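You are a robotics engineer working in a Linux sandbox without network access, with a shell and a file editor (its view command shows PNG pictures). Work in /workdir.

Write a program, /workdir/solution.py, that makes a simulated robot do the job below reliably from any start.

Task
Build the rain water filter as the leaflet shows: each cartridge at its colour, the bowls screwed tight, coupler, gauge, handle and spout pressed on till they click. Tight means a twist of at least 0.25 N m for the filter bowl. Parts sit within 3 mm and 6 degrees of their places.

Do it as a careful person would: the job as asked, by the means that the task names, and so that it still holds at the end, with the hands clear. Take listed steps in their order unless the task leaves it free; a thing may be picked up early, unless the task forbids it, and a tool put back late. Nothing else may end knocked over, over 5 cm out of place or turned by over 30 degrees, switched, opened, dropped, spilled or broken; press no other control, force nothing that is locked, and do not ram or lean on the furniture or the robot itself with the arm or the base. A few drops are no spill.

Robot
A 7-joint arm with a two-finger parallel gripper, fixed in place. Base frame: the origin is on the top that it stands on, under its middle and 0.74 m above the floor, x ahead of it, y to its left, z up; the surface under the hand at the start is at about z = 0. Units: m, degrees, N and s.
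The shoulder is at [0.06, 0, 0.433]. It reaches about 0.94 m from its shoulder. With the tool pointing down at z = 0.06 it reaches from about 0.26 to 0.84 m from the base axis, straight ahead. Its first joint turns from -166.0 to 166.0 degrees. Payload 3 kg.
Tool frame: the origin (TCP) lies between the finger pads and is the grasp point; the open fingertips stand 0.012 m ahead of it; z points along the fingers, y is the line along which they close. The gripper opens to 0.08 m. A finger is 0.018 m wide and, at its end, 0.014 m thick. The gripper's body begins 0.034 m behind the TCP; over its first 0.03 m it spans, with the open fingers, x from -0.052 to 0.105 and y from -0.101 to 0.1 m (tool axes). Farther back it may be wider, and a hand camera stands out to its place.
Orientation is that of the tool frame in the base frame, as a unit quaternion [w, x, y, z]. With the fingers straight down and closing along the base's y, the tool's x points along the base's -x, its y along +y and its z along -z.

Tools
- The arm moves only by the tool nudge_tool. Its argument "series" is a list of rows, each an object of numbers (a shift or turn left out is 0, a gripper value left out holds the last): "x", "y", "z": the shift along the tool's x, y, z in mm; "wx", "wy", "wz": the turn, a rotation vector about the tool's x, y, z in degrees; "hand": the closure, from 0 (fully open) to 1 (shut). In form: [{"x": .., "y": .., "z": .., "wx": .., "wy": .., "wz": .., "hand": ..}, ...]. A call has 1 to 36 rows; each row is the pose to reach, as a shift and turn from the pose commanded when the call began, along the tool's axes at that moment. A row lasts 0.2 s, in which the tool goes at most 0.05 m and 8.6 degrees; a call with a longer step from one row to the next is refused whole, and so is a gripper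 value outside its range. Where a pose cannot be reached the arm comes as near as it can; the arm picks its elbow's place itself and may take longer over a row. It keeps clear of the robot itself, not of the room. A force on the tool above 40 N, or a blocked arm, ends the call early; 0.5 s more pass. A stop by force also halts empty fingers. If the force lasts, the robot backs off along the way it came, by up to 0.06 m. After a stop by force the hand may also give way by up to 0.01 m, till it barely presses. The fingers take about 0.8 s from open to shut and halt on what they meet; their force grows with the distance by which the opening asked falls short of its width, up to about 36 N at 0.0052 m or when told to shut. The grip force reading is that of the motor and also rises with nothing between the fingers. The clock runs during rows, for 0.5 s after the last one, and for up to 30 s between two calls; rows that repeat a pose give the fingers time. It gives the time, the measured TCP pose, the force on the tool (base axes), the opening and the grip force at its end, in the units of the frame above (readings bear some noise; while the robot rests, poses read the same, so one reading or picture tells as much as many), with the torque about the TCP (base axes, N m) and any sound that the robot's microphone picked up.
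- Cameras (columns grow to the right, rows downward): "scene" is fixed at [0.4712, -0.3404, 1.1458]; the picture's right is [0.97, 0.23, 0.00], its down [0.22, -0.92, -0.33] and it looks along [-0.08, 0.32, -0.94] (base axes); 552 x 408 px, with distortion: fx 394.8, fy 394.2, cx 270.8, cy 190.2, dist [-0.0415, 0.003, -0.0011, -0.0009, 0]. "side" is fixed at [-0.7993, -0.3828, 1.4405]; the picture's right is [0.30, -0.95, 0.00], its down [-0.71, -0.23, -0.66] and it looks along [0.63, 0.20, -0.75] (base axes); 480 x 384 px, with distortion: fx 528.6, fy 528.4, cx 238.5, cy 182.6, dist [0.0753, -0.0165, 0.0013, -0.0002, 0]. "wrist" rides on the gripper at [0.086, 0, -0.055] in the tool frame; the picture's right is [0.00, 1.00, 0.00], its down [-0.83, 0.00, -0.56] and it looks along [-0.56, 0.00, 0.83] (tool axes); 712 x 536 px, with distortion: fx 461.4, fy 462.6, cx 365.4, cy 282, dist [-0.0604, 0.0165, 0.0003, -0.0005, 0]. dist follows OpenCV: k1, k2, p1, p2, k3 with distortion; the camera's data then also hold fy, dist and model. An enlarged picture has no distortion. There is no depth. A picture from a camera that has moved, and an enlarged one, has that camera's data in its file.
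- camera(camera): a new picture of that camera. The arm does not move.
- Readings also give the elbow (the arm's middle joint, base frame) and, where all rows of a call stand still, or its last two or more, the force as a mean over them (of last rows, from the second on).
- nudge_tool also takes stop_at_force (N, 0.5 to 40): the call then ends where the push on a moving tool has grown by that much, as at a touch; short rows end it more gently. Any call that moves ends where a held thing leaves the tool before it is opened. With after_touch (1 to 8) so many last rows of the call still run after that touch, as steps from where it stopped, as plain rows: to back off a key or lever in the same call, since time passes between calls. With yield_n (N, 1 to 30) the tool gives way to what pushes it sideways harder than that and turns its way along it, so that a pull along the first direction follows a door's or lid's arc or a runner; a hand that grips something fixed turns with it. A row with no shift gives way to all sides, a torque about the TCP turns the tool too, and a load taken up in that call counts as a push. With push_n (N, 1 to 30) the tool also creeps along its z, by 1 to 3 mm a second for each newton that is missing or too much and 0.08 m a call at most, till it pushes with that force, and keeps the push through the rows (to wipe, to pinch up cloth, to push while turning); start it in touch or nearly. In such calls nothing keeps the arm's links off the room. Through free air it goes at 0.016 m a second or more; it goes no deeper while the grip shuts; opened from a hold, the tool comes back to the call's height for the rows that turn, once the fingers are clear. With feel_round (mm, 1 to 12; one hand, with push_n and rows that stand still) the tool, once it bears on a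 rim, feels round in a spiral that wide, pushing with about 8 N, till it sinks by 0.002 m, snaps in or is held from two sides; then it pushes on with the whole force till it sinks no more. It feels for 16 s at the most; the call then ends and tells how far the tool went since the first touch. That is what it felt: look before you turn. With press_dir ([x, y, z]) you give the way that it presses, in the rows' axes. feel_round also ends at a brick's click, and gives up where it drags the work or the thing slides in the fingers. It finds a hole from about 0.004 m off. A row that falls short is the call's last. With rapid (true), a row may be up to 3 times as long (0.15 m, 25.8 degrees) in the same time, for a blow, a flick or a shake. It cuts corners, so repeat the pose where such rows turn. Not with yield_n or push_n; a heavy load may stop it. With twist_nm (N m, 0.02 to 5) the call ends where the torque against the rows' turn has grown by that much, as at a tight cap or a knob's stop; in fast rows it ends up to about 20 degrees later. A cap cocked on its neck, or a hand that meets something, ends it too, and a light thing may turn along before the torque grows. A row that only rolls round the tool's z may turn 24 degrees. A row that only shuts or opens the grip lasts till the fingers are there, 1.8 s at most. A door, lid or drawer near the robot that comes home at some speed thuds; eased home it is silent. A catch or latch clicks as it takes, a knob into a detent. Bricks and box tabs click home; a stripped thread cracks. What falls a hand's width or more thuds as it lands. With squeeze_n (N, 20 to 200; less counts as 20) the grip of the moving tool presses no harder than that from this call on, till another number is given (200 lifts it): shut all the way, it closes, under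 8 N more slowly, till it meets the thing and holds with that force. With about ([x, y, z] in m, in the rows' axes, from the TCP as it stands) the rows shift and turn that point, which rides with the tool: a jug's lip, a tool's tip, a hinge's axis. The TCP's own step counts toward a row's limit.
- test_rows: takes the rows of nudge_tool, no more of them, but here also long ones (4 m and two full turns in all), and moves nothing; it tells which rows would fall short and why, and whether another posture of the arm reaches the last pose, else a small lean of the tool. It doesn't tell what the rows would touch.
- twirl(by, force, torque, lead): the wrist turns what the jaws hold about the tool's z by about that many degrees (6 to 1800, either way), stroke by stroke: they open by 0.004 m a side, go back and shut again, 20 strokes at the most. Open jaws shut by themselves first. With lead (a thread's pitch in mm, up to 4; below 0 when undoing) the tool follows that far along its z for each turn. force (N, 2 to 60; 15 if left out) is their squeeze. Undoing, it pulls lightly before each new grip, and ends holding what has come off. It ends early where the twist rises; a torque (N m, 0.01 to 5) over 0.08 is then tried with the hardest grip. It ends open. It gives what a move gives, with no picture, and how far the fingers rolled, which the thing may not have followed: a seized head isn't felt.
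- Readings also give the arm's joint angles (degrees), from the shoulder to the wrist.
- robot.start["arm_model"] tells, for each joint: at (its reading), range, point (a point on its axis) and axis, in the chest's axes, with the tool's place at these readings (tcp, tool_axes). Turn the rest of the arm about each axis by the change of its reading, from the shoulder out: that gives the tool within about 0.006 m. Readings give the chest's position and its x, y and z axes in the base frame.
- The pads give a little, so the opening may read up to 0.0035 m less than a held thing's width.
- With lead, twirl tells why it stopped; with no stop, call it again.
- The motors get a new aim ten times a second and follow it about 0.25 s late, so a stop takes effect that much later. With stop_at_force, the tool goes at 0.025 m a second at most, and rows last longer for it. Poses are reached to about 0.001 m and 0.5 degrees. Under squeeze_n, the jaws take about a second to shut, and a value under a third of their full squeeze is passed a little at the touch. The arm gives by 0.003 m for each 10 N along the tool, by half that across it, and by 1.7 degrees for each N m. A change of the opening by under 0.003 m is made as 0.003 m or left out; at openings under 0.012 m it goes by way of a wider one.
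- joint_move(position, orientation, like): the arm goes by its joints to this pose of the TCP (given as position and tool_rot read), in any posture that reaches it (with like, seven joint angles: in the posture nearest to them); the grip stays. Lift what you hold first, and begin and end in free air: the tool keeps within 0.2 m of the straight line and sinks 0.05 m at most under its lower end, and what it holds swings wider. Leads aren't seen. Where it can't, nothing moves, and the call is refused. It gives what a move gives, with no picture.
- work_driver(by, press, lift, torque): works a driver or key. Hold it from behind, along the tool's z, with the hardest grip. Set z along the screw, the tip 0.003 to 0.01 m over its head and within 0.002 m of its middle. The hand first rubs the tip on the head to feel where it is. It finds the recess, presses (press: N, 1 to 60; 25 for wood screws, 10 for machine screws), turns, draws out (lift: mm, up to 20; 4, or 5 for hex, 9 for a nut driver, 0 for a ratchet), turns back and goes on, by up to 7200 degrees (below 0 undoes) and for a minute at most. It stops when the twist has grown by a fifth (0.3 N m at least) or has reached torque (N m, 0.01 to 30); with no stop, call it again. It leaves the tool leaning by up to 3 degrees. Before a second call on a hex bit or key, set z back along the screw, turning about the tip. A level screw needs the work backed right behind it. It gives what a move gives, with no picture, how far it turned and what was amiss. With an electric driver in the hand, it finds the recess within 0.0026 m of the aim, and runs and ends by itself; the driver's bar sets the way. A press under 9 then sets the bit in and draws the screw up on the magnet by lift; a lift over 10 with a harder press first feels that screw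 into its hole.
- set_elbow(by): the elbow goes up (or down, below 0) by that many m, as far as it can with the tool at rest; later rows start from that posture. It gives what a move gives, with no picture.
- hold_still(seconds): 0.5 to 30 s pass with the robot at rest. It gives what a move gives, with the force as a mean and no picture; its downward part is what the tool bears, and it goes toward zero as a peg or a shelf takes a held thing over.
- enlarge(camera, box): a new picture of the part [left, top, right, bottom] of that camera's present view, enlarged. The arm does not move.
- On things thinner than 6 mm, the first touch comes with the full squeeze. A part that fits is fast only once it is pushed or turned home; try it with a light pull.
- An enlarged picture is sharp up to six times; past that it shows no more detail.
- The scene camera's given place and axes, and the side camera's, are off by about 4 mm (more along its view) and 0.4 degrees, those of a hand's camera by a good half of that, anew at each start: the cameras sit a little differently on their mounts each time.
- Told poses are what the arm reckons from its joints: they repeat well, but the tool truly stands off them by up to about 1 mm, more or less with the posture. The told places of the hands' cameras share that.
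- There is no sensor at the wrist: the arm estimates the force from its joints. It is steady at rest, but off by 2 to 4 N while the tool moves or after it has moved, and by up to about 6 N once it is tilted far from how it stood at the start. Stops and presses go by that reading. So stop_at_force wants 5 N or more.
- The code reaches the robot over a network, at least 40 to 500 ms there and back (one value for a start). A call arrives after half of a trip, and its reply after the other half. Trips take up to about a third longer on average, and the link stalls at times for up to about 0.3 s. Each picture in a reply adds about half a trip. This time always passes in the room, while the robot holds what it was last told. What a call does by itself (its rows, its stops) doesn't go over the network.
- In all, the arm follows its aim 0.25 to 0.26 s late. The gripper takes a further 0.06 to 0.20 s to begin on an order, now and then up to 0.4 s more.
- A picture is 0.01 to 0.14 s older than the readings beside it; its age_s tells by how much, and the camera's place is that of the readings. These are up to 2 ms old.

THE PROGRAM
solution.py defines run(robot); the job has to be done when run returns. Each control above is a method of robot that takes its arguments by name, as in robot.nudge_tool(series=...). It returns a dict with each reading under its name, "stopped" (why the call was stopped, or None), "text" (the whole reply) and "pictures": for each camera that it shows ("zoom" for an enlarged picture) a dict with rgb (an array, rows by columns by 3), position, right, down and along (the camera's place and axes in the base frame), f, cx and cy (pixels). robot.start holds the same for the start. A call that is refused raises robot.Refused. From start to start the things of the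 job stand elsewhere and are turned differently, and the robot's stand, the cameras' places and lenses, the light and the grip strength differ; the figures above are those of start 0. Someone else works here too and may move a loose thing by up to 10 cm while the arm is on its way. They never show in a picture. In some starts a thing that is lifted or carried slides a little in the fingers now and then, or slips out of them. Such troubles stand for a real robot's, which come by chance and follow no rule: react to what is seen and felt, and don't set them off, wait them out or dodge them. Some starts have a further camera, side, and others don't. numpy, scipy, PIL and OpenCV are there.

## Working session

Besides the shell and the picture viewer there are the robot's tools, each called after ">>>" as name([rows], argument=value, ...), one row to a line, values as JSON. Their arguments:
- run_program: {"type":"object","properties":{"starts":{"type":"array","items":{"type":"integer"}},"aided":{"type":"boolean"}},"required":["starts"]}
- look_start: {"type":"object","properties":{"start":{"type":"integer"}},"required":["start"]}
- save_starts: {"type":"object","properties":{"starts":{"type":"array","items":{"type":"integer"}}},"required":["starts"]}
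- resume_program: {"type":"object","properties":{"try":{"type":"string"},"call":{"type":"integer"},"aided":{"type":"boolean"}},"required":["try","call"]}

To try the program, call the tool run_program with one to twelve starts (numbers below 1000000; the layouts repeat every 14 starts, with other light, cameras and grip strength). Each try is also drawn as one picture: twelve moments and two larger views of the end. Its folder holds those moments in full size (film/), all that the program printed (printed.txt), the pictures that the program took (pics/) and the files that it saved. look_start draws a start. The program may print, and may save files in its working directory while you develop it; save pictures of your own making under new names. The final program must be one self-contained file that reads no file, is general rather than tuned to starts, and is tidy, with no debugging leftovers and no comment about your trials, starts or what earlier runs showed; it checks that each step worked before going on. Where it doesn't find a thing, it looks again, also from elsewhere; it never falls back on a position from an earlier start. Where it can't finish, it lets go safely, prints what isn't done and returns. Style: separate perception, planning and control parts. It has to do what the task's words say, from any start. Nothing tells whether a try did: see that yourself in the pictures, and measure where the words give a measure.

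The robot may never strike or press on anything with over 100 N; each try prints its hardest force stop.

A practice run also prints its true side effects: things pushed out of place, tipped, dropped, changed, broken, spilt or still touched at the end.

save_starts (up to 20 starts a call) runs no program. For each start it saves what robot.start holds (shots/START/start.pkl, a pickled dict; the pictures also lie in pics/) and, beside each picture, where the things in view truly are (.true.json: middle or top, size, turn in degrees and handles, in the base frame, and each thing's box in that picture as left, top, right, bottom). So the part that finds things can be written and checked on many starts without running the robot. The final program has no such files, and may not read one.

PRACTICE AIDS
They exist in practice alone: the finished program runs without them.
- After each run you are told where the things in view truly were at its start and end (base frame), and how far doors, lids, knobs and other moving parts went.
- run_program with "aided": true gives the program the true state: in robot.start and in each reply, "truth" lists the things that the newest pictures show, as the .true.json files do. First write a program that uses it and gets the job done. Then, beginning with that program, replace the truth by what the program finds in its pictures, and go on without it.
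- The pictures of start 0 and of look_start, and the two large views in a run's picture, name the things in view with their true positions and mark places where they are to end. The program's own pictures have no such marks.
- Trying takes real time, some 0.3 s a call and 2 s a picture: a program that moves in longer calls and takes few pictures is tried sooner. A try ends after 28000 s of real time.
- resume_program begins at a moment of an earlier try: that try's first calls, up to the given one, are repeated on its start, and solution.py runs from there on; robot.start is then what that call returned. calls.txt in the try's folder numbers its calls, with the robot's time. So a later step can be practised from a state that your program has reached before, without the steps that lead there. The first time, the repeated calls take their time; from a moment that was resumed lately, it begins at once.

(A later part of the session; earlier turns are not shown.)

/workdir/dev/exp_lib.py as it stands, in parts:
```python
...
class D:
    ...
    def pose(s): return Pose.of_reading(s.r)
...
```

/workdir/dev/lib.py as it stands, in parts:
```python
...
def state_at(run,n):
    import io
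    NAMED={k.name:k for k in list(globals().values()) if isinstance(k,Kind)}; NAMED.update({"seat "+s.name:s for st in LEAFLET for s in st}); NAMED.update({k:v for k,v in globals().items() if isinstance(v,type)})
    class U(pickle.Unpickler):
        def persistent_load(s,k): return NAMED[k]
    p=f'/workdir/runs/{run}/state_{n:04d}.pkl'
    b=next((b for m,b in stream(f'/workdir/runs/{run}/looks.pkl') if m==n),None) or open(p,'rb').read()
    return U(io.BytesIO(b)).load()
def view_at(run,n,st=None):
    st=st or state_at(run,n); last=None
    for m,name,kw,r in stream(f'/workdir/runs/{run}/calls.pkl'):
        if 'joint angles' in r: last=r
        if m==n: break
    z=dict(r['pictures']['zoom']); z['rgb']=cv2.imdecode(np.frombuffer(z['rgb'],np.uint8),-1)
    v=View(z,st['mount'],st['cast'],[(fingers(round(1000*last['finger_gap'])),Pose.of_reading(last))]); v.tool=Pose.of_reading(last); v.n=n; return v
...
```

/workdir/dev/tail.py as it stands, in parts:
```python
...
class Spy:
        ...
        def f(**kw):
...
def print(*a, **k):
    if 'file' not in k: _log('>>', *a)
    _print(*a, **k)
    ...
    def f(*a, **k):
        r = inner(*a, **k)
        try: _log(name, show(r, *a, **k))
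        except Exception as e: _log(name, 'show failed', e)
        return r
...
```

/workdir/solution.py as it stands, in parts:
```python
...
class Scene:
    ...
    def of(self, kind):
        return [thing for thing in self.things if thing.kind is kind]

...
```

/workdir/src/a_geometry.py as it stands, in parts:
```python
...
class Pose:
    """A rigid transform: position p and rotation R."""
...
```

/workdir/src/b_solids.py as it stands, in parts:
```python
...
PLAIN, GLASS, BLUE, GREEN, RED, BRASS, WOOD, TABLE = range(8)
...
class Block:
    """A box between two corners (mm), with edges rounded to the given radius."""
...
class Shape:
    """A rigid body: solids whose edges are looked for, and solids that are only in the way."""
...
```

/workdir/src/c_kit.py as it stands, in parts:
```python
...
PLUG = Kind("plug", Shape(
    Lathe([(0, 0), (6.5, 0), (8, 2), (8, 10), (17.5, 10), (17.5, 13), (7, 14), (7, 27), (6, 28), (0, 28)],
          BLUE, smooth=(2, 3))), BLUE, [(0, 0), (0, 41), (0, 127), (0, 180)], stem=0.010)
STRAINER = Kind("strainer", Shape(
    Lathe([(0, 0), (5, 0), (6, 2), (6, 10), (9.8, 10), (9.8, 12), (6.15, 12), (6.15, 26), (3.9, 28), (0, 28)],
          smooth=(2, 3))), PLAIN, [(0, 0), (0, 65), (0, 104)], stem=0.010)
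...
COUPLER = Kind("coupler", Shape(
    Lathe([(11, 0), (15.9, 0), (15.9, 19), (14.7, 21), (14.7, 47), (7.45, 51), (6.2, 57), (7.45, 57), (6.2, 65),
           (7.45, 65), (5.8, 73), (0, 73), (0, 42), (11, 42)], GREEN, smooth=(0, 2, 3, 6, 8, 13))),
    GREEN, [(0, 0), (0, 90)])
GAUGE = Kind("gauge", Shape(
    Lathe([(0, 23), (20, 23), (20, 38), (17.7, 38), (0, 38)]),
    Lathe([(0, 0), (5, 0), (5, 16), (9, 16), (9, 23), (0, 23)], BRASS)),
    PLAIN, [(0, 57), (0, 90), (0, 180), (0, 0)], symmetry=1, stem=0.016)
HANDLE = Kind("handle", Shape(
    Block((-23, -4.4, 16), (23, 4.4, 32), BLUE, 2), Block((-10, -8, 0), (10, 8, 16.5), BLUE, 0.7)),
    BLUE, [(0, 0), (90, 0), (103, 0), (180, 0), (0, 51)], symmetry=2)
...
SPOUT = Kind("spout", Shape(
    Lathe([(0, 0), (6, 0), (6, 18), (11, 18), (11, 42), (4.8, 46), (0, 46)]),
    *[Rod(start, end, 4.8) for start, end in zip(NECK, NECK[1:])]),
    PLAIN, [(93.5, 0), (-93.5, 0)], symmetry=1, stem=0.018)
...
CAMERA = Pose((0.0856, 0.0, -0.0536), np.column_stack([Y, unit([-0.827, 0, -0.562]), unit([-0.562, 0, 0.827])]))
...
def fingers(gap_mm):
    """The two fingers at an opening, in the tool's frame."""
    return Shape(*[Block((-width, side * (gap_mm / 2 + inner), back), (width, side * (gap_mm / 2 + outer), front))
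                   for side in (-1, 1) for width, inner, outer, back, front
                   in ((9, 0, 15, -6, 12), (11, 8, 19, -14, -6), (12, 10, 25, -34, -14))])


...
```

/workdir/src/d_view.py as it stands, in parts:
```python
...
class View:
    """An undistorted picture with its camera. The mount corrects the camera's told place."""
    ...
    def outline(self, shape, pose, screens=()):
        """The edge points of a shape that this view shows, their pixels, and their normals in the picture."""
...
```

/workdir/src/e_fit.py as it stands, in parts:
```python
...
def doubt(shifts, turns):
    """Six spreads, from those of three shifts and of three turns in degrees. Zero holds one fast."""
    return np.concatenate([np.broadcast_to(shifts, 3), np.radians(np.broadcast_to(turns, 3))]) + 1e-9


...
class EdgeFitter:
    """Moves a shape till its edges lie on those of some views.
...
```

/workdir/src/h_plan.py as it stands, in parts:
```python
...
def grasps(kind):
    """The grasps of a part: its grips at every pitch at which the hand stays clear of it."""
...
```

View /tmp/m.png

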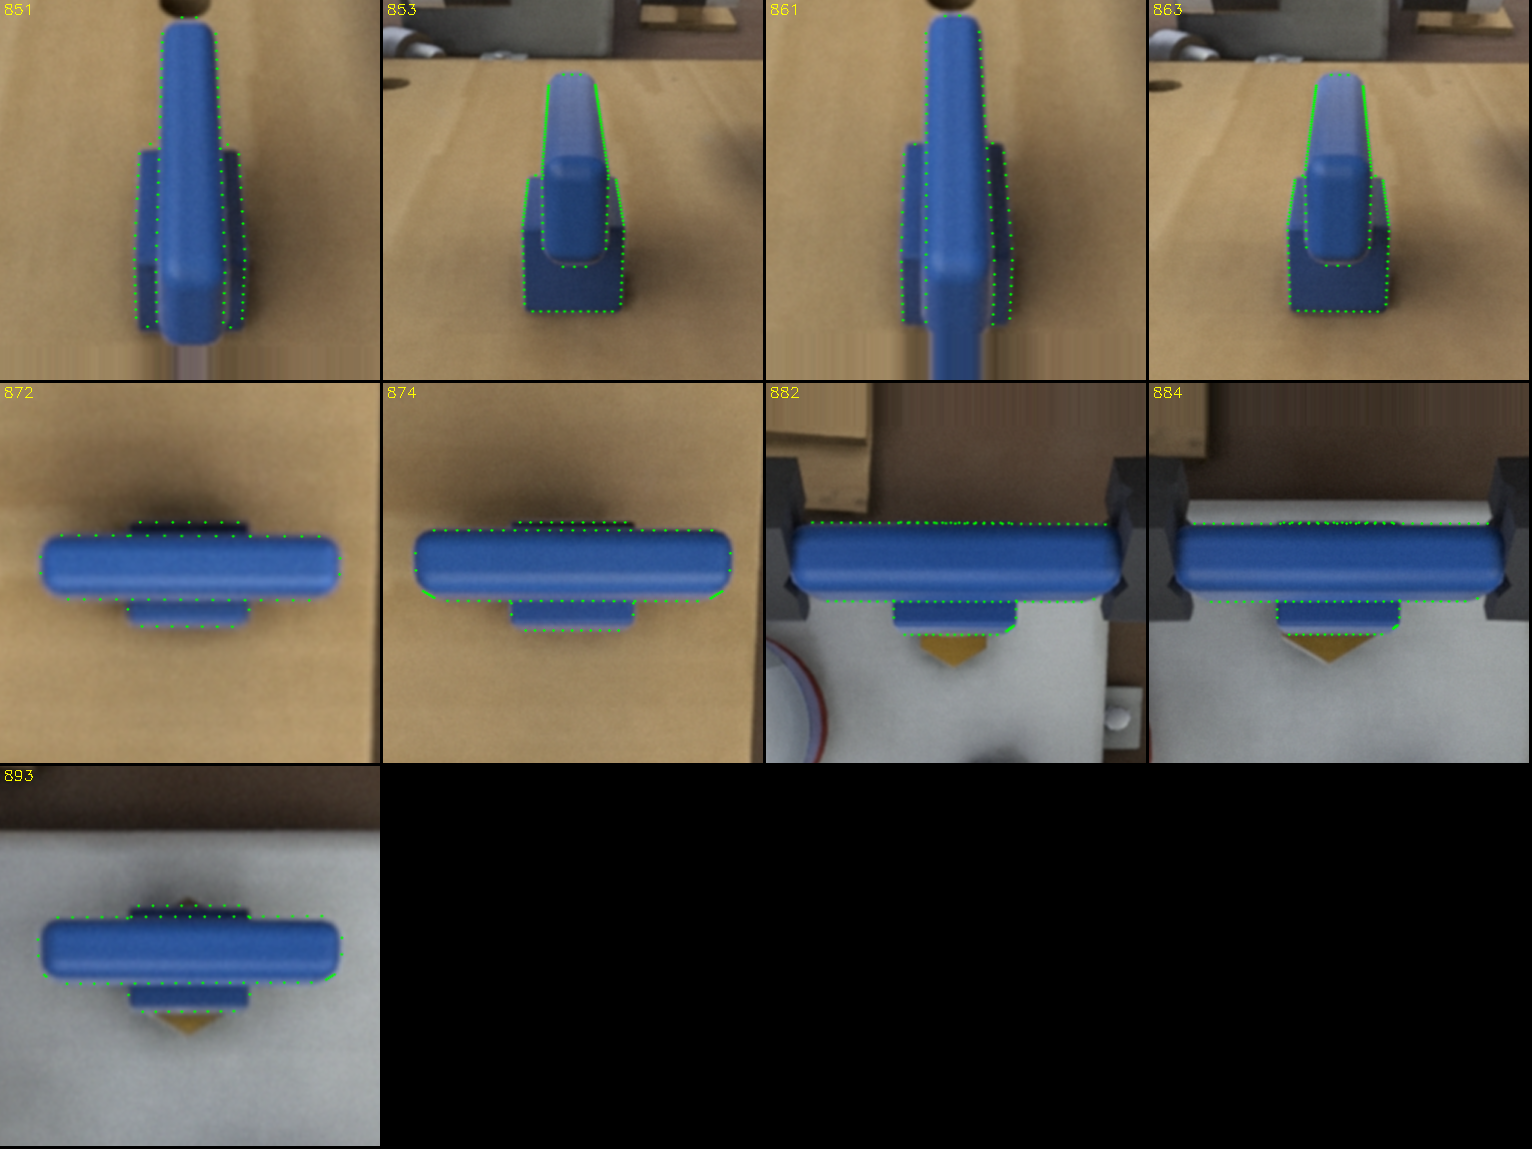

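```bash
cd /workdir && sed -n 1,224p src/b_solids.py | sed -n '/^class Shape/,$p'; cat > /tmp/g5.py <<'E'
exec(open('/workdir/dev/lib.py').read())
run='028_start5'
D=[]
for n in [851,853,861,863,872,874,893]:
    st=state_at(run,n); v=view_at(run,n,st); S=st['scene']; g=S.of(HANDLE)[0]; P=Pose([*g.pose.p[:2],0.052 if n==893 else 0.025],g.pose.R); D.append((v,P))
for w,l,hx,hy,r in [(4.4,23,10,8,2),(4.0,23,10,8,2),(4.0,23,9.7,7.8,2),(4.0,23,9.5,7.7,2),(3.8,22.8,9.5,7.7,2),(4.0,23,9.5,8,2),(4.0,23,9.5,7.5,2),(4.0,23,9.7,7.8,2.5),(4.2,23,9.7,7.8,2.5)]:
    sh=Shape(Block((-l,-w,16),(l,w,32),BLUE,r),Block((-hx,-hy,0),(hx,hy,16.2),BLUE,0.7))
    F=[EdgeFitter([v],sh,P,doubt((.002,.002,.002),(0,0,3))).run(200) for v,P in D]
    print(w,l,hx,hy,r,np.round([f.support for f in F],2),np.round([1000*(f.pose.p[2]-P.p[2]) for f,(v,P) in zip(F,D)],1))
for k in (PLUG,STRAINER,HANDLE,COUPLER,GAUGE):
    print(k.name,[(round(g.pitch),round(g.width*1000),round(1000*g.pose(fingers(round(1000*g.width)).corners)[:,2].min(),1)) for g in grasps(k) if g.pitch<31][:14])
for g in grasps(SPOUT):
    v=View(dict(rgb=np.zeros((536,712,3)),right=(g.pose@CAMERA).R[:,0],down=(g.pose@CAMERA).R[:,1],along=(g.pose@CAMERA).R[:,2],position=(g.pose@CAMERA).p,f=461.,cx=365,cy=282),hand=[(fingers(round(1000*g.width)),g.pose)])
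    pts=v.outline(SPOUT.shape,Pose())[0]
    if g.pitch<91: print(round(g.pitch),np.round(g.pose.p*1000),'cam',np.round(v.pose.p*1000),'cost',round(g.cost,2),'stem',(pts[:,2]<0.017).sum(),'collar',((pts[:,2]>0.017)&(pts[:,2]<0.046)).sum(),len(pts))
E
OMP_NUM_THREADS=1 python /tmp/g5.py
```

```text
class Shape:
    """A rigid body: solids whose edges are looked for, and solids that are only in the way."""

    def __init__(self, *seen, unseen=()):
        self.seen, self.solids = list(seen), list(seen) + list(unseen)
        corners = np.concatenate([solid.bounds for solid in self.solids])
        self.bounds = np.array([corners.min(0), corners.max(0)])
        self.centre, self.corners = self.bounds.mean(0), np.array(list(itertools.product(*self.bounds.T)))
        self.size = np.linalg.norm(self.bounds[1] - self.centre)

    def distance(self, points):
        return np.min([solid.distance(points) for solid in self.solids], axis=0)

    @functools.cache
    def surface(self, spacing):
        """Points on the outside, with the normal and the paint at each."""
        pieces = [(*solid.surface(spacing), solid.paint) for solid in self.solids]
        points, normals, paints = joined([(p, n, np.full(len(p), paint)) for p, n, paint in pieces])
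        bare = self.distance(points + 0.001 * normals) > 0
        return points[bare], normals[bare], paints[bare]

    def points(self, spacing):
        return self.surface(spacing)[0]

    def hulls(self):
        """For each solid, its paint and some points that span it."""
        return [(solid.paint, solid.surface(np.ptp(solid.bounds, axis=0).max() / 6)[0]) for solid in self.solids]

    def edges(self, eye, spacing):
        return joined([edge for solid in self.seen for edge in solid.edges(eye, spacing)])

    def hides(self, points, eye, skin=-0.0003):
        """Which of the points lie behind this body for the eye (all in the body's frame)."""
        hidden = np.zeros(len(points), bool)
        rays = eye - points
        rays[np.abs(rays) < 1e-9] = 1e-9
        for solid in self.solids:
            grown = solid.bounds + np.array([[-1], [1]]) * max(skin, 0)
            cuts = (grown[:, None] - points) / rays
            enter, leave = np.maximum(cuts.min(0).max(1), 0), np.minimum(cuts.max(0).min(1), 1)
            crossing = np.flatnonzero((enter < leave) & ~hidden)
            if len(crossing):
                share = enter[crossing, None] + np.outer((leave - enter)[crossing], np.linspace(0, 1, 40) ** 1.5)
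                samples = points[crossing, None] + share[..., None] * rays[crossing, None]
                hidden[crossing] = solid.distance(samples).min(1) < skin
        return hidden


4.4 23 10 8 2 [0.69 0.84 0.7  0.84 0.69 0.77 0.64] [-3.9 -1.5 -3.9 -1.6 -3.6 -5.5 -4.4]
4.0 23 10 8 2 [0.63 0.6  0.69 0.58 0.66 0.65 0.67] [-1.5 -0.9 -2.2 -0.9 -2.7 -2.4 -4.1]
4.0 23 9.7 7.8 2 [0.7  0.73 0.7  0.74 0.67 0.62 0.72] [ 0.5  0.4  0.9  0.5 -1.7 -1.7 -4.1]
4.0 23 9.5 7.7 2 [0.7  0.78 0.7  0.8  0.65 0.58 0.72] [ 1.7  0.8  1.8  0.8 -1.2 -1.4 -3.8]
3.8 22.8 9.5 7.7 2 [0.61 0.61 0.69 0.6  0.61 0.55 0.72] [ 1.9  1.1  2.   2.   0.4 -1.4 -1.2]
4.0 23 9.5 8 2 [0.67 0.61 0.69 0.58 0.65 0.61 0.65] [-0.7 -0.6 -1.1 -0.6 -1.9 -2.3 -3.7]
4.0 23 9.5 7.5 2 [0.63 0.8  0.75 0.83 0.63 0.55 0.74] [ 2.8  1.5  4.6  1.5 -1.2 -1.8 -3.3]
4.0 23 9.7 7.8 2.5 [0.71 0.66 0.69 0.67 0.66 0.63 0.7 ] [ 0.8  0.3  1.1  0.7 -1.1 -0.3 -3.4]
4.2 23 9.7 7.8 2.5 [0.76 0.83 0.7  0.84 0.69 0.74 0.62] [ 0.6 -0.1  0.1 -0.2 -1.7 -1.7 -2.7]
plug [(30, 14, np.float64(12.8)), (15, 14, np.float64(13.4)), (15, 14, np.float64(13.5)), (15, 14, np.float64(13.7)), (0, 14, np.float64(14.1)), (0, 14, np.float64(14.4)), (0, 14, np.float64(14.6)), (0, 14, np.float64(14.9)), (15, 14, np.float64(13.4)), (15, 14, np.float64(13.5)), (15, 14, np.float64(13.7)), (30, 14, np.float64(12.8)), (30, 35, np.float64(-4.9)), (30, 35, np.float64(-2.3))]
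strainer [(30, 12, np.float64(11.8)), (15, 12, np.float64(11.5)), (15, 12, np.float64(11.7)), (0, 12, np.float64(13.1)), (0, 12, np.float64(13.3)), (0, 12, np.float64(12.6)), (0, 12, np.float64(12.9)), (15, 12, np.float64(11.5)), (15, 12, np.float64(11.7)), (30, 12, np.float64(11.8)), (30, 20, np.float64(-5.4)), (30, 20, np.float64(-2.8)), (30, 20, np.float64(-0.2)), (30, 20, np.float64(3.3))]
handle [(30, 9, np.float64(15.6)), (30, 9, np.float64(16.3)), (15, 9, np.float64(16.3)), (15, 9, np.float64(16.2)), (15, 9, np.float64(16.1)), (15, 9, np.float64(17.0)), (0, 9, np.float64(17.0)), (0, 9, np.float64(17.0)), (0, 9, np.float64(17.0)), (0, 9, np.float64(17.0)), (15, 9, np.float64(16.3)), (15, 9, np.float64(16.2)), (15, 9, np.float64(16.1)), (15, 9, np.float64(17.0))]
coupler [(30, 29, np.float64(25.2)), (30, 29, np.float64(23.7)), (30, 29, np.float64(23.6)), (30, 29, np.float64(24.3)), (15, 29, np.float64(28.2)), (15, 29, np.float64(27.1)), (15, 29, np.float64(27.2)), (15, 29, np.float64(27.0)), (0, 29, np.float64(30.9)), (0, 29, np.float64(31.2)), (0, 29, np.float64(31.5)), (0, 29, np.float64(31.4)), (15, 29, np.float64(28.2)), (15, 29, np.float64(27.1))]
gauge [(30, 40, np.float64(16.6)), (30, 40, np.float64(16.6)), (30, 40, np.float64(16.6)), (30, 40, np.float64(16.6)), (30, 40, np.float64(16.6)), (30, 40, np.float64(16.6)), (30, 40, np.float64(16.6)), (30, 40, np.float64(16.6)), (30, 40, np.float64(16.6)), (30, 40, np.float64(16.6)), (30, 40, np.float64(16.6)), (30, 40, np.float64(16.6)), (30, 40, np.float64(16.6)), (30, 40, np.float64(16.6))]
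90 [  2.   0. 130.] cam [-52.   0.  44.] cost 0.09 stem 0 collar 0 72
90 [ -1.   0. 130.] cam [-55.   0.  44.] cost 0.16 stem 0 collar 0 70
90 [ -4.   0. 130.] cam [-58.   0.  44.] cost 0.24 stem 0 collar 0 70
90 [ -8.   0. 130.] cam [-62.   0.  44.] cost 0.34 stem 0 collar 0 70
75 [  2.   0. 130.] cam [-72.   0.  61.] cost 0.09 stem 0 collar 0 76
75 [ -1.   0. 131.] cam [-75.   0.  62.] cost 0.16 stem 0 collar 0 74
75 [ -4.   0. 131.] cam [-78.   0.  62.] cost 0.24 stem 0 collar 0 74
75 [ -8.   0. 132.] cam [-82.   0.  64.] cost 0.34 stem 0 collar 0 74
60 [  2.   0. 130.] cam [-87.   0.  82.] cost 0.09 stem 0 collar 28 108
60 [ -1.   0. 131.] cam [-90.   0.  84.] cost 0.16 stem 0 collar 24 104
60 [ -3.   0. 133.] cam [-92.   0.  85.] cost 0.24 stem 0 collar 24 104
60 [ -7.   0. 135.] cam [-96.   0.  87.] cost 0.42 stem 0 collar 22 104
45 [  2.   0. 130.] cam [-96.   0. 107.] cost -0.08 stem 0 collar 49 127
45 [ -0.   0. 132.] cam [-99.   0. 109.] cost -0.0 stem 0 collar 49 127
45 [ -2.   0. 134.] cam [-101.    0.  111.] cost 0.07 stem 0 collar 49 129
45 [ -5.   0. 137.] cam [-104.    0.  114.] cost 0.5 stem 0 collar 49 133
30 [  2.   0. 131.] cam [-99.   0. 135.] cost -0.05 stem 19 collar 72 167
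30 [  1.   0. 132.] cam [-100.    0.  136.] cost -0.17 stem 19 collar 72 169
30 [ -1.   0. 134.] cam [-102.    0.  137.] cost 0.02 stem 19 collar 72 169
30 [ -3.   0. 137.] cam [-104.    0.  141.] cost 0.45 stem 19 collar 72 173
15 [  3.   0. 133.] cam [-94.   0. 162.] cost -0.02 stem 15 collar 72 165
15 [  1.   0. 133.] cam [-95.   0. 162.] cost -0.09 stem 15 collar 72 163
15 [  0.   0. 134.] cam [-96.   0. 164.] cost 0.1 stem 15 collar 72 165
15 [ -2.   0. 134.] cam [-98.   0. 163.] cost 0.29 stem 15 collar 72 163
15 [  3.   0. 134.] cam [ 99.  -0. 164.] cost 0.09 stem 15 collar 57 108
15 [  3.  -0. 133.] cam [ 99.  -0. 162.] cost 0.08 stem 15 collar 60 111
15 [  4.  -0. 136.] cam [100.  -0. 165.] cost 0.15 stem 15 collar 49 104
15 [  4.  -0. 135.] cam [100.  -0. 165.] cost 0.34 stem 15 collar 57 110
0 [  2.   0. 131.] cam [-83.   0. 185.] cost 0.03 stem 9 collar 72 157
0 [  2.   0. 133.] cam [-84.   0. 186.] cost 0.08 stem 9 collar 72 157
0 [  2.   0. 136.] cam [-84.   0. 189.] cost 0.15 stem 7 collar 72 157
0 [  1.   0. 136.] cam [-84.   0. 189.] cost 0.34 stem 7 collar 72 155
0 [  2.   0. 131.] cam [ 88.  -0. 185.] cost 0.03 stem 0 collar 0 54
0 [  2.  -0. 133.] cam [ 88.  -0. 186.] cost 0.08 stem 0 collar 0 58
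0 [  2.  -0. 136.] cam [ 88.  -0. 189.] cost 0.15 stem 0 collar 0 62
0 [  1.  -0. 136.] cam [ 87.  -0. 189.] cost 0.34 stem 0 collar 0 62
15 [  3.   0. 134.] cam [-66.   0. 208.] cost 0.09 stem 5 collar 72 151
15 [  3.   0. 133.] cam [-66.   0. 207.] cost 0.08 stem 5 collar 72 149
15 [  4.   0. 136.] cam [-65.   0. 209.] cost 0.15 stem 5 collar 72 151
15 [  4.   0. 135.] cam [-65.   0. 209.] cost 0.34 stem 5 collar 72 151
15 [  3.   0. 133.] cam [ 71.  -0. 206.] cost -0.02 stem 0 collar 0 66
15 [  1.   0. 133.] cam [ 70.  -0. 207.] cost -0.09 stem 0 collar 0 64
15 [  0.   0. 134.] cam [ 69.  -0. 208.] cost 0.1 stem 0 collar 0 64
15 [ -2.   0. 134.] cam [ 67.  -0. 208.] cost 0.29 stem 0 collar 0 62
30 [  2.   0. 131.] cam [ 50.  -0. 220.] cost -0.05 stem 0 collar 0 62
30 [  0.   0. 132.] cam [ 48.  -0. 222.] cost -0.17 stem 0 collar 0 60
30 [ -1.   0. 134.] cam [ 46.  -0. 223.] cost 0.02 stem 0 collar 0 62
30 [ -3.   0. 137.] cam [ 44.  -0. 226.] cost 0.45 stem 0 collar 0 62
45 [  2.   0. 130.] cam [ 25.  -0. 228.] cost -0.08 stem 0 collar 0 54
45 [ -0.   0. 132.] cam [ 23.  -0. 230.] cost -0.0 stem 0 collar 0 54
45 [ -2.   0. 134.] cam [ 20.  -0. 232.] cost 0.07 stem 0 collar 0 54
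45 [ -5.   0. 137.] cam [ 18.  -0. 235.] cost 0.5 stem 0 collar 0 54
60 [  2.   0. 130.] cam [ -2.   0. 231.] cost 0.09 stem 0 collar 2 60
60 [ -1.   0. 131.] cam [ -4.   0. 232.] cost 0.16 stem 0 collar 7 67
60 [ -3.   0. 133.] cam [ -7.   0. 234.] cost 0.24 stem 0 collar 7 71
60 [ -7.   0. 135.] cam [-10.   0. 236.] cost 0.42 stem 0 collar 16 82
75 [  2.   0. 130.] cam [-28.   0. 226.] cost 0.09 stem 0 collar 0 46
75 [ -1.   0. 131.] cam [-31.   0. 227.] cost 0.16 stem 0 collar 0 58
75 [ -4.   0. 131.] cam [-33.   0. 228.] cost 0.24 stem 0 collar 0 70
75 [ -8.   0. 132.] cam [-37.   0. 229.] cost 0.34 stem 0 collar 2 88
90 [  2.   0. 130.] cam [-52.   0. 215.] cost 0.09 stem 0 collar 0 48
90 [ -1.   0. 130.] cam [-55.   0. 215.] cost 0.16 stem 0 collar 0 48
90 [ -4.   0. 130.] cam [-58.   0. 215.] cost 0.24 stem 0 collar 0 48
90 [ -8.   0. 130.] cam [-62.   0. 215.] cost 0.34 stem 0 collar 0 50
90 [ 0.  0. 80.] cam [-54.   0.  -6.] cost 0.47 stem 36 collar 79 133
90 [-3.  0. 80.] cam [-57.   0.  -6.] cost 0.54 stem 36 collar 79 133
90 [-6.  0. 80.] cam [-60.   0.  -6.] cost 0.62 stem 36 collar 79 133
90 [-10.   0.  80.] cam [-64.   0.  -6.] cost 0.72 stem 36 collar 81 145
90 [ 0.  0. 80.] cam [ -0. -54.  -6.] cost 0.47 stem 36 collar 80 134
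90 [-0. -3. 80.] cam [ -0. -57.  -6.] cost 0.54 stem 36 collar 80 134
90 [-0. -6. 80.] cam [ -0. -60.  -6.] cost 0.62 stem 36 collar 80 134
90 [ -0. -10.  80.] cam [ -0. -64.  -6.] cost 0.72 stem 36 collar 80 146
90 [ 0.  0. 80.] cam [ 0. 54. -6.] cost 0.47 stem 36 collar 80 134
90 [ 0.  3. 80.] cam [ 0. 57. -6.] cost 0.54 stem 36 collar 80 134
90 [ 0.  6. 80.] cam [ 0. 60. -6.] cost 0.62 stem 36 collar 80 134
90 [ 0. 10. 80.] cam [ 0. 64. -6.] cost 0.72 stem 36 collar 80 146
75 [ 0.  0. 80.] cam [-74.   0.  11.] cost 0.47 stem 29 collar 87 144
75 [-3.  0. 81.] cam [-77.   0.  12.] cost 0.54 stem 29 collar 87 146
75 [-6.  0. 82.] cam [-80.   0.  13.] cost 0.62 stem 29 collar 85 144
75 [-10.   0.  83.] cam [-84.   0.  14.] cost 0.72 stem 29 collar 85 144
75 [ 0.  0. 80.] cam [ -0. -74.  11.] cost 0.47 stem 28 collar 86 143
75 [-0. -3. 81.] cam [ -0. -77.  12.] cost 0.54 stem 28 collar 84 141
75 [-0. -6. 82.] cam [ -0. -80.  13.] cost 0.62 stem 28 collar 82 140
75 [ -0. -10.  83.] cam [ -0. -84.  14.] cost 0.72 stem 28 collar 82 140
75 [ 0.  0. 80.] cam [ 0. 74. 11.] cost 0.47 stem 28 collar 86 143
75 [ 0.  3. 81.] cam [ 0. 77. 12.] cost 0.54 stem 28 collar 84 141
75 [ 0.  6. 82.] cam [ 0. 80. 13.] cost 0.62 stem 28 collar 82 140
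75 [ 0. 10. 83.] cam [ 0. 84. 14.] cost 0.72 stem 28 collar 82 140
60 [ 0.  0. 80.] cam [-89.   0.  33.] cost 0.13 stem 27 collar 68 125
60 [-3.  0. 82.] cam [-92.   0.  34.] cost 0.21 stem 27 collar 66 123
60 [-5.  0. 83.] cam [-94.   0.  36.] cost 0.28 stem 27 collar 66 123
60 [-9.  0. 85.] cam [-98.   0.  38.] cost 0.72 stem 27 collar 66 123
60 [ 0.  0. 80.] cam [ -0. -89.  33.] cost 0.13 stem 26 collar 64 120
60 [-0. -3. 82.] cam [ -0. -92.  34.] cost 0.21 stem 26 collar 64 120
60 [-0. -5. 83.] cam [ -0. -94.  36.] cost 0.28 stem 26 collar 64 120
60 [-0. -9. 85.] cam [ -0. -98.  38.] cost 0.72 stem 26 collar 62 120
60 [ 0.  0. 80.] cam [ 0. 89. 33.] cost 0.13 stem 26 collar 64 120
60 [ 0.  3. 82.] cam [ 0. 92. 34.] cost 0.21 stem 26 collar 64 120
60 [ 0.  5. 83.] cam [ 0. 94. 36.] cost 0.28 stem 26 collar 64 120
60 [ 0.  9. 85.] cam [ 0. 98. 38.] cost 0.72 stem 26 collar 62 120
45 [ 0.  0. 80.] cam [-98.   0.  57.] cost 0.3 stem 25 collar 70 123
45 [-2.  0. 82.] cam [-101.    0.   59.] cost 0.21 stem 25 collar 70 123
45 [-4.  0. 84.] cam [-103.    0.   62.] cost 0.45 stem 25 collar 72 127
45 [-7.  0. 87.] cam [-106.    0.   64.] cost 0.88 stem 25 collar 72 131
45 [-0. -4. 90.] cam [  -0. -103.   67.] cost 0.56 stem 24 collar 70 131
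45 [-0. -7. 87.] cam [  -0. -106.   64.] cost 0.88 stem 24 collar 70 129
45 [ 0.  4. 90.] cam [  0. 103.  67.] cost 0.56 stem 24 collar 70 131
45 [ 0.  7. 87.] cam [  0. 106.  64.] cost 0.88 stem 24 collar 70 129
45 [ 0.  0. 80.] cam [ -0. -23. 178.] cost 0.3 stem 0 collar 12 35
45 [ 0.  2. 82.] cam [ -0. -21. 181.] cost 0.21 stem 0 collar 14 42
45 [ 0.  4. 84.] cam [ -0. -18. 183.] cost 0.45 stem 0 collar 16 55
45 [ 0.  7. 87.] cam [ -0. -16. 186.] cost 0.88 stem 0 collar 22 73
45 [ 0.  0. 80.] cam [ 23.  -0. 178.] cost 0.3 stem 0 collar 0 36
45 [-2.  0. 82.] cam [ 21.  -0. 181.] cost 0.21 stem 0 collar 0 40
45 [-4.  0. 84.] cam [ 18.  -0. 183.] cost 0.45 stem 0 collar 0 46
45 [-7.  0. 87.] cam [ 16.  -0. 186.] cost 0.88 stem 0 collar 0 52
45 [ 0.  0. 80.] cam [  0.  23. 178.] cost 0.3 stem 0 collar 12 35
45 [-0. -2. 82.] cam [  0.  21. 181.] cost 0.21 stem 0 collar 14 42
45 [-0. -4. 84.] cam [  0.  18. 183.] cost 0.45 stem 0 collar 16 55
45 [-0. -7. 87.] cam [  0.  16. 186.] cost 0.88 stem 0 collar 22 72
60 [ 0.  0. 80.] cam [  0.   4. 181.] cost 0.13 stem 0 collar 2 33
60 [ 0.  3. 82.] cam [  0.   6. 182.] cost 0.21 stem 0 collar 6 44
60 [ 0.  5. 83.] cam [  0.   9. 184.] cost 0.28 stem 0 collar 10 52
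60 [ 0.  9. 85.] cam [  0.  12. 186.] cost 0.72 stem 0 collar 12 59
60 [ 0.  0. 80.] cam [ -4.   0. 181.] cost 0.13 stem 0 collar 0 52
60 [-3.  0. 82.] cam [ -6.   0. 182.] cost 0.21 stem 0 collar 5 65
60 [-5.  0. 83.] cam [ -9.   0. 184.] cost 0.28 stem 0 collar 8 72
60 [-9.  0. 85.] cam [-12.   0. 186.] cost 0.72 stem 0 collar 12 80
60 [ 0.  0. 80.] cam [ -0.  -4. 181.] cost 0.13 stem 0 collar 2 32
60 [-0. -3. 82.] cam [ -0.  -6. 182.] cost 0.21 stem 0 collar 6 44
60 [-0. -5. 83.] cam [ -0.  -9. 184.] cost 0.28 stem 0 collar 10 52
60 [-0. -9. 85.] cam [ -0. -12. 186.] cost 0.72 stem 0 collar 12 58
75 [10.  0. 74.] cam [ 39.   0. 171.] cost 0.89 stem 0 collar 0 18
75 [ 0.  0. 80.] cam [  0.  30. 177.] cost 0.47 stem 0 collar 0 80
75 [ 0.  3. 81.] cam [  0.  33. 177.] cost 0.54 stem 0 collar 0 87
75 [ 0.  6. 82.] cam [  0.  35. 178.] cost 0.62 stem 0 collar 0 92
75 [ 0. 10. 83.] cam [  0.  39. 179.] cost 0.72 stem 0 collar 0 96
75 [ 0.  0. 80.] cam [-30.   0. 177.] cost 0.47 stem 0 collar 0 94
75 [-3.  0. 81.] cam [-33.   0. 177.] cost 0.54 stem 0 collar 0 96
75 [-6.  0. 82.] cam [-35.   0. 178.] cost 0.62 stem 0 collar 0 100
75 [-10.   0.  83.] cam [-39.   0. 179.] cost 0.72 stem 0 collar 0 100
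75 [ 0.  0. 80.] cam [ -0. -30. 177.] cost 0.47 stem 0 collar 0 78
75 [-0. -3. 81.] cam [ -0. -33. 177.] cost 0.54 stem 0 collar 0 86
75 [-0. -6. 82.] cam [ -0. -35. 178.] cost 0.62 stem 0 collar 0 90
75 [ -0. -10.  83.] cam [ -0. -39. 179.] cost 0.72 stem 0 collar 0 93
90 [ 0.  0. 80.] cam [ 54.   0. 166.] cost 0.47 stem 0 collar 0 16
90 [ 3.  0. 80.] cam [ 57.   0. 166.] cost 0.54 stem 0 collar 0 18
90 [ 6.  0. 80.] cam [ 60.   0. 166.] cost 0.62 stem 0 collar 0 20
90 [10.  0. 80.] cam [ 64.   0. 166.] cost 0.72 stem 0 collar 0 24
90 [ 0.  0. 80.] cam [  0.  54. 166.] cost 0.47 stem 0 collar 0 90
90 [ 0.  3. 80.] cam [  0.  57. 166.] cost 0.54 stem 0 collar 0 95
90 [ 0.  6. 80.] cam [  0.  60. 166.] cost 0.62 stem 0 collar 0 107
90 [ 0. 10. 80.] cam [  0.  64. 166.] cost 0.72 stem 0 collar 0 116
90 [ 0.  0. 80.] cam [-54.   0. 166.] cost 0.47 stem 0 collar 0 76
90 [-3.  0. 80.] cam [-57.   0. 166.] cost 0.54 stem 0 collar 0 76
90 [-6.  0. 80.] cam [-60.   0. 166.] cost 0.62 stem 0 collar 0 78
90 [-10.   0.  80.] cam [-64.   0. 166.] cost 0.72 stem 0 collar 0 84
90 [ 0.  0. 80.] cam [ -0. -54. 166.] cost 0.47 stem 0 collar 0 86
90 [-0. -3. 80.] cam [ -0. -57. 166.] cost 0.54 stem 0 collar 0 88
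90 [-0. -6. 80.] cam [ -0. -60. 166.] cost 0.62 stem 0 collar 0 95
90 [ -0. -10.  80.] cam [ -0. -64. 166.] cost 0.72 stem 0 collar 0 109
90 [ 0.  0. 32.] cam [-54.   0. -54.] cost 0.38 stem 36 collar 42 78
90 [-3.  0. 32.] cam [-57.   0. -54.] cost 0.46 stem 36 collar 46 82
90 [-6.  0. 32.] cam [-60.   0. -54.] cost 0.53 stem 36 collar 50 88
90 [-10.   0.  32.] cam [-64.   0. -54.] cost 0.63 stem 36 collar 55 101
90 [ 0.  0. 32.] cam [ -0. -54. -54.] cost 0.38 stem 36 collar 42 78
90 [-0. -3. 32.] cam [ -0. -57. -54.] cost 0.46 stem 36 collar 44 80
90 [-0. -6. 32.] cam [ -0. -60. -54.] cost 0.53 stem 36 collar 50 88
90 [ -0. -10.  32.] cam [ -0. -64. -54.] cost 0.63 stem 36 collar 54 100
90 [ 0.  0. 32.] cam [ 54.  -0. -54.] cost 0.38 stem 36 collar 42 78
90 [ 3. -0. 32.] cam [ 57.  -0. -54.] cost 0.46 stem 36 collar 46 82
90 [ 6. -0. 32.] cam [ 60.  -0. -54.] cost 0.53 stem 36 collar 50 88
90 [10. -0. 32.] cam [ 64.  -0. -54.] cost 0.63 stem 36 collar 55 101
90 [ 0.  0. 32.] cam [  0.  54. -54.] cost 0.38 stem 36 collar 42 78
90 [ 0.  3. 32.] cam [  0.  57. -54.] cost 0.46 stem 36 collar 44 80
90 [ 0.  6. 32.] cam [  0.  60. -54.] cost 0.53 stem 36 collar 50 88
90 [ 0. 10. 32.] cam [  0.  64. -54.] cost 0.63 stem 36 collar 54 100
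75 [ 0.  0. 32.] cam [-74.   0. -37.] cost 0.38 stem 36 collar 42 78
75 [-3.  0. 33.] cam [-77.   0. -36.] cost 0.46 stem 36 collar 44 80
75 [-6.  0. 34.] cam [-80.   0. -35.] cost 0.53 stem 36 collar 48 84
75 [-10.   0.  35.] cam [-84.   0. -34.] cost 0.63 stem 36 collar 55 97
75 [ 0.  0. 32.] cam [ -0. -74. -37.] cost 0.38 stem 36 collar 42 78
75 [-0. -3. 33.] cam [ -0. -77. -36.] cost 0.46 stem 36 collar 42 78
75 [-0. -6. 34.] cam [ -0. -80. -35.] cost 0.53 stem 36 collar 48 84
75 [ -0. -10.  35.] cam [ -0. -84. -34.] cost 0.63 stem 36 collar 54 96
75 [ 0.  0. 32.] cam [ 74.  -0. -37.] cost 0.38 stem 36 collar 42 78
75 [ 3. -0. 33.] cam [ 77.  -0. -36.] cost 0.46 stem 36 collar 44 80
75 [ 6. -0. 34.] cam [ 80.  -0. -35.] cost 0.53 stem 36 collar 48 84
75 [10. -0. 35.] cam [ 84.  -0. -34.] cost 0.63 stem 36 collar 55 97
75 [ 0.  0. 32.] cam [  0.  74. -37.] cost 0.38 stem 36 collar 42 78
75 [ 0.  3. 33.] cam [  0.  77. -36.] cost 0.46 stem 36 collar 42 78
75 [ 0.  6. 34.] cam [  0.  80. -35.] cost 0.53 stem 36 collar 48 84
75 [ 0. 10. 35.] cam [  0.  84. -34.] cost 0.63 stem 36 collar 54 96
60 [ 0.  0. 32.] cam [-89.   0. -15.] cost 0.22 stem 36 collar 42 78
60 [-3.  0. 34.] cam [-92.   0. -14.] cost 0.29 stem 36 collar 42 78
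60 [-5.  0. 35.] cam [-94.   0. -12.] cost 0.37 stem 36 collar 50 86
60 [-9.  0. 37.] cam [-98.   0. -10.] cost 0.8 stem 36 collar 61 105
60 [ 0.  0. 32.] cam [ -0. -89. -15.] cost 0.22 stem 36 collar 42 78
60 [-0. -3. 34.] cam [ -0. -92. -14.] cost 0.29 stem 36 collar 42 78
60 [-0. -5. 35.] cam [ -0. -94. -12.] cost 0.37 stem 36 collar 48 84
60 [-0. -9. 37.] cam [ -0. -98. -10.] cost 0.8 stem 36 collar 60 103
60 [ 0.  0. 32.] cam [ 89.  -0. -15.] cost 0.22 stem 36 collar 42 78
60 [ 3. -0. 32.] cam [ 92.  -0. -15.] cost 0.32 stem 36 collar 38 74
60 [ 0.  0. 32.] cam [  0.  89. -15.] cost 0.22 stem 36 collar 42 78
60 [ 0.  3. 34.] cam [  0.  92. -14.] cost 0.29 stem 36 collar 42 78
60 [ 0.  5. 35.] cam [  0.  94. -12.] cost 0.37 stem 36 collar 48 84
60 [ 0.  9. 37.] cam [  0.  98. -10.] cost 0.8 stem 36 collar 60 103
60 [-5.  0. 39.] cam [ -9.   0. 140.] cost 0.62 stem 0 collar 15 21
60 [-9.  0. 37.] cam [-12.   0. 138.] cost 0.8 stem 0 collar 28 40
75 [ 0.  0. 32.] cam [  0.  30. 129.] cost 0.38 stem 0 collar 24 104
75 [ 0.  3. 33.] cam [  0.  33. 129.] cost 0.46 stem 0 collar 30 111
75 [ 0.  6. 34.] cam [  0.  35. 130.] cost 0.53 stem 0 collar 36 117
75 [ 0. 10. 35.] cam [  0.  39. 131.] cost 0.63 stem 2 collar 36 119
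75 [ 0.  0. 32.] cam [-30.   0. 129.] cost 0.38 stem 0 collar 24 104
75 [-3.  0. 33.] cam [-33.   0. 129.] cost 0.46 stem 0 collar 27 107
75 [-6.  0. 34.] cam [-35.   0. 130.] cost 0.53 stem 0 collar 35 115
75 [-10.   0.  35.] cam [-39.   0. 131.] cost 0.63 stem 1 collar 36 117
75 [ 0.  0. 32.] cam [ -0. -30. 129.] cost 0.38 stem 0 collar 24 104
75 [-0. -3. 33.] cam [ -0. -33. 129.] cost 0.46 stem 0 collar 30 111
75 [-0. -6. 34.] cam [ -0. -35. 130.] cost 0.53 stem 0 collar 36 117
75 [ -0. -10.  35.] cam [ -0. -39. 131.] cost 0.63 stem 2 collar 36 119
90 [ 0.  0. 32.] cam [  0.  54. 118.] cost 0.38 stem 0 collar 28 105
90 [ 0.  3. 32.] cam [  0.  57. 118.] cost 0.46 stem 0 collar 30 107
90 [ 0.  6. 32.] cam [  0.  60. 118.] cost 0.53 stem 0 collar 34 111
90 [ 0. 10. 32.] cam [  0.  64. 118.] cost 0.63 stem 6 collar 42 125
90 [ 0.  0. 32.] cam [-54.   0. 118.] cost 0.38 stem 0 collar 29 105
90 [-3.  0. 32.] cam [-57.   0. 118.] cost 0.46 stem 0 collar 31 107
90 [-6.  0. 32.] cam [-60.   0. 118.] cost 0.53 stem 0 collar 33 109
90 [-10.   0.  32.] cam [-64.   0. 118.] cost 0.63 stem 4 collar 42 122
90 [ 0.  0. 32.] cam [ -0. -54. 118.] cost 0.38 stem 0 collar 28 105
90 [-0. -3. 32.] cam [ -0. -57. 118.] cost 0.46 stem 0 collar 30 107
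90 [-0. -6. 32.] cam [ -0. -60. 118.] cost 0.53 stem 0 collar 34 111
90 [ -0. -10.  32.] cam [ -0. -64. 118.] cost 0.63 stem 6 collar 42 125
```

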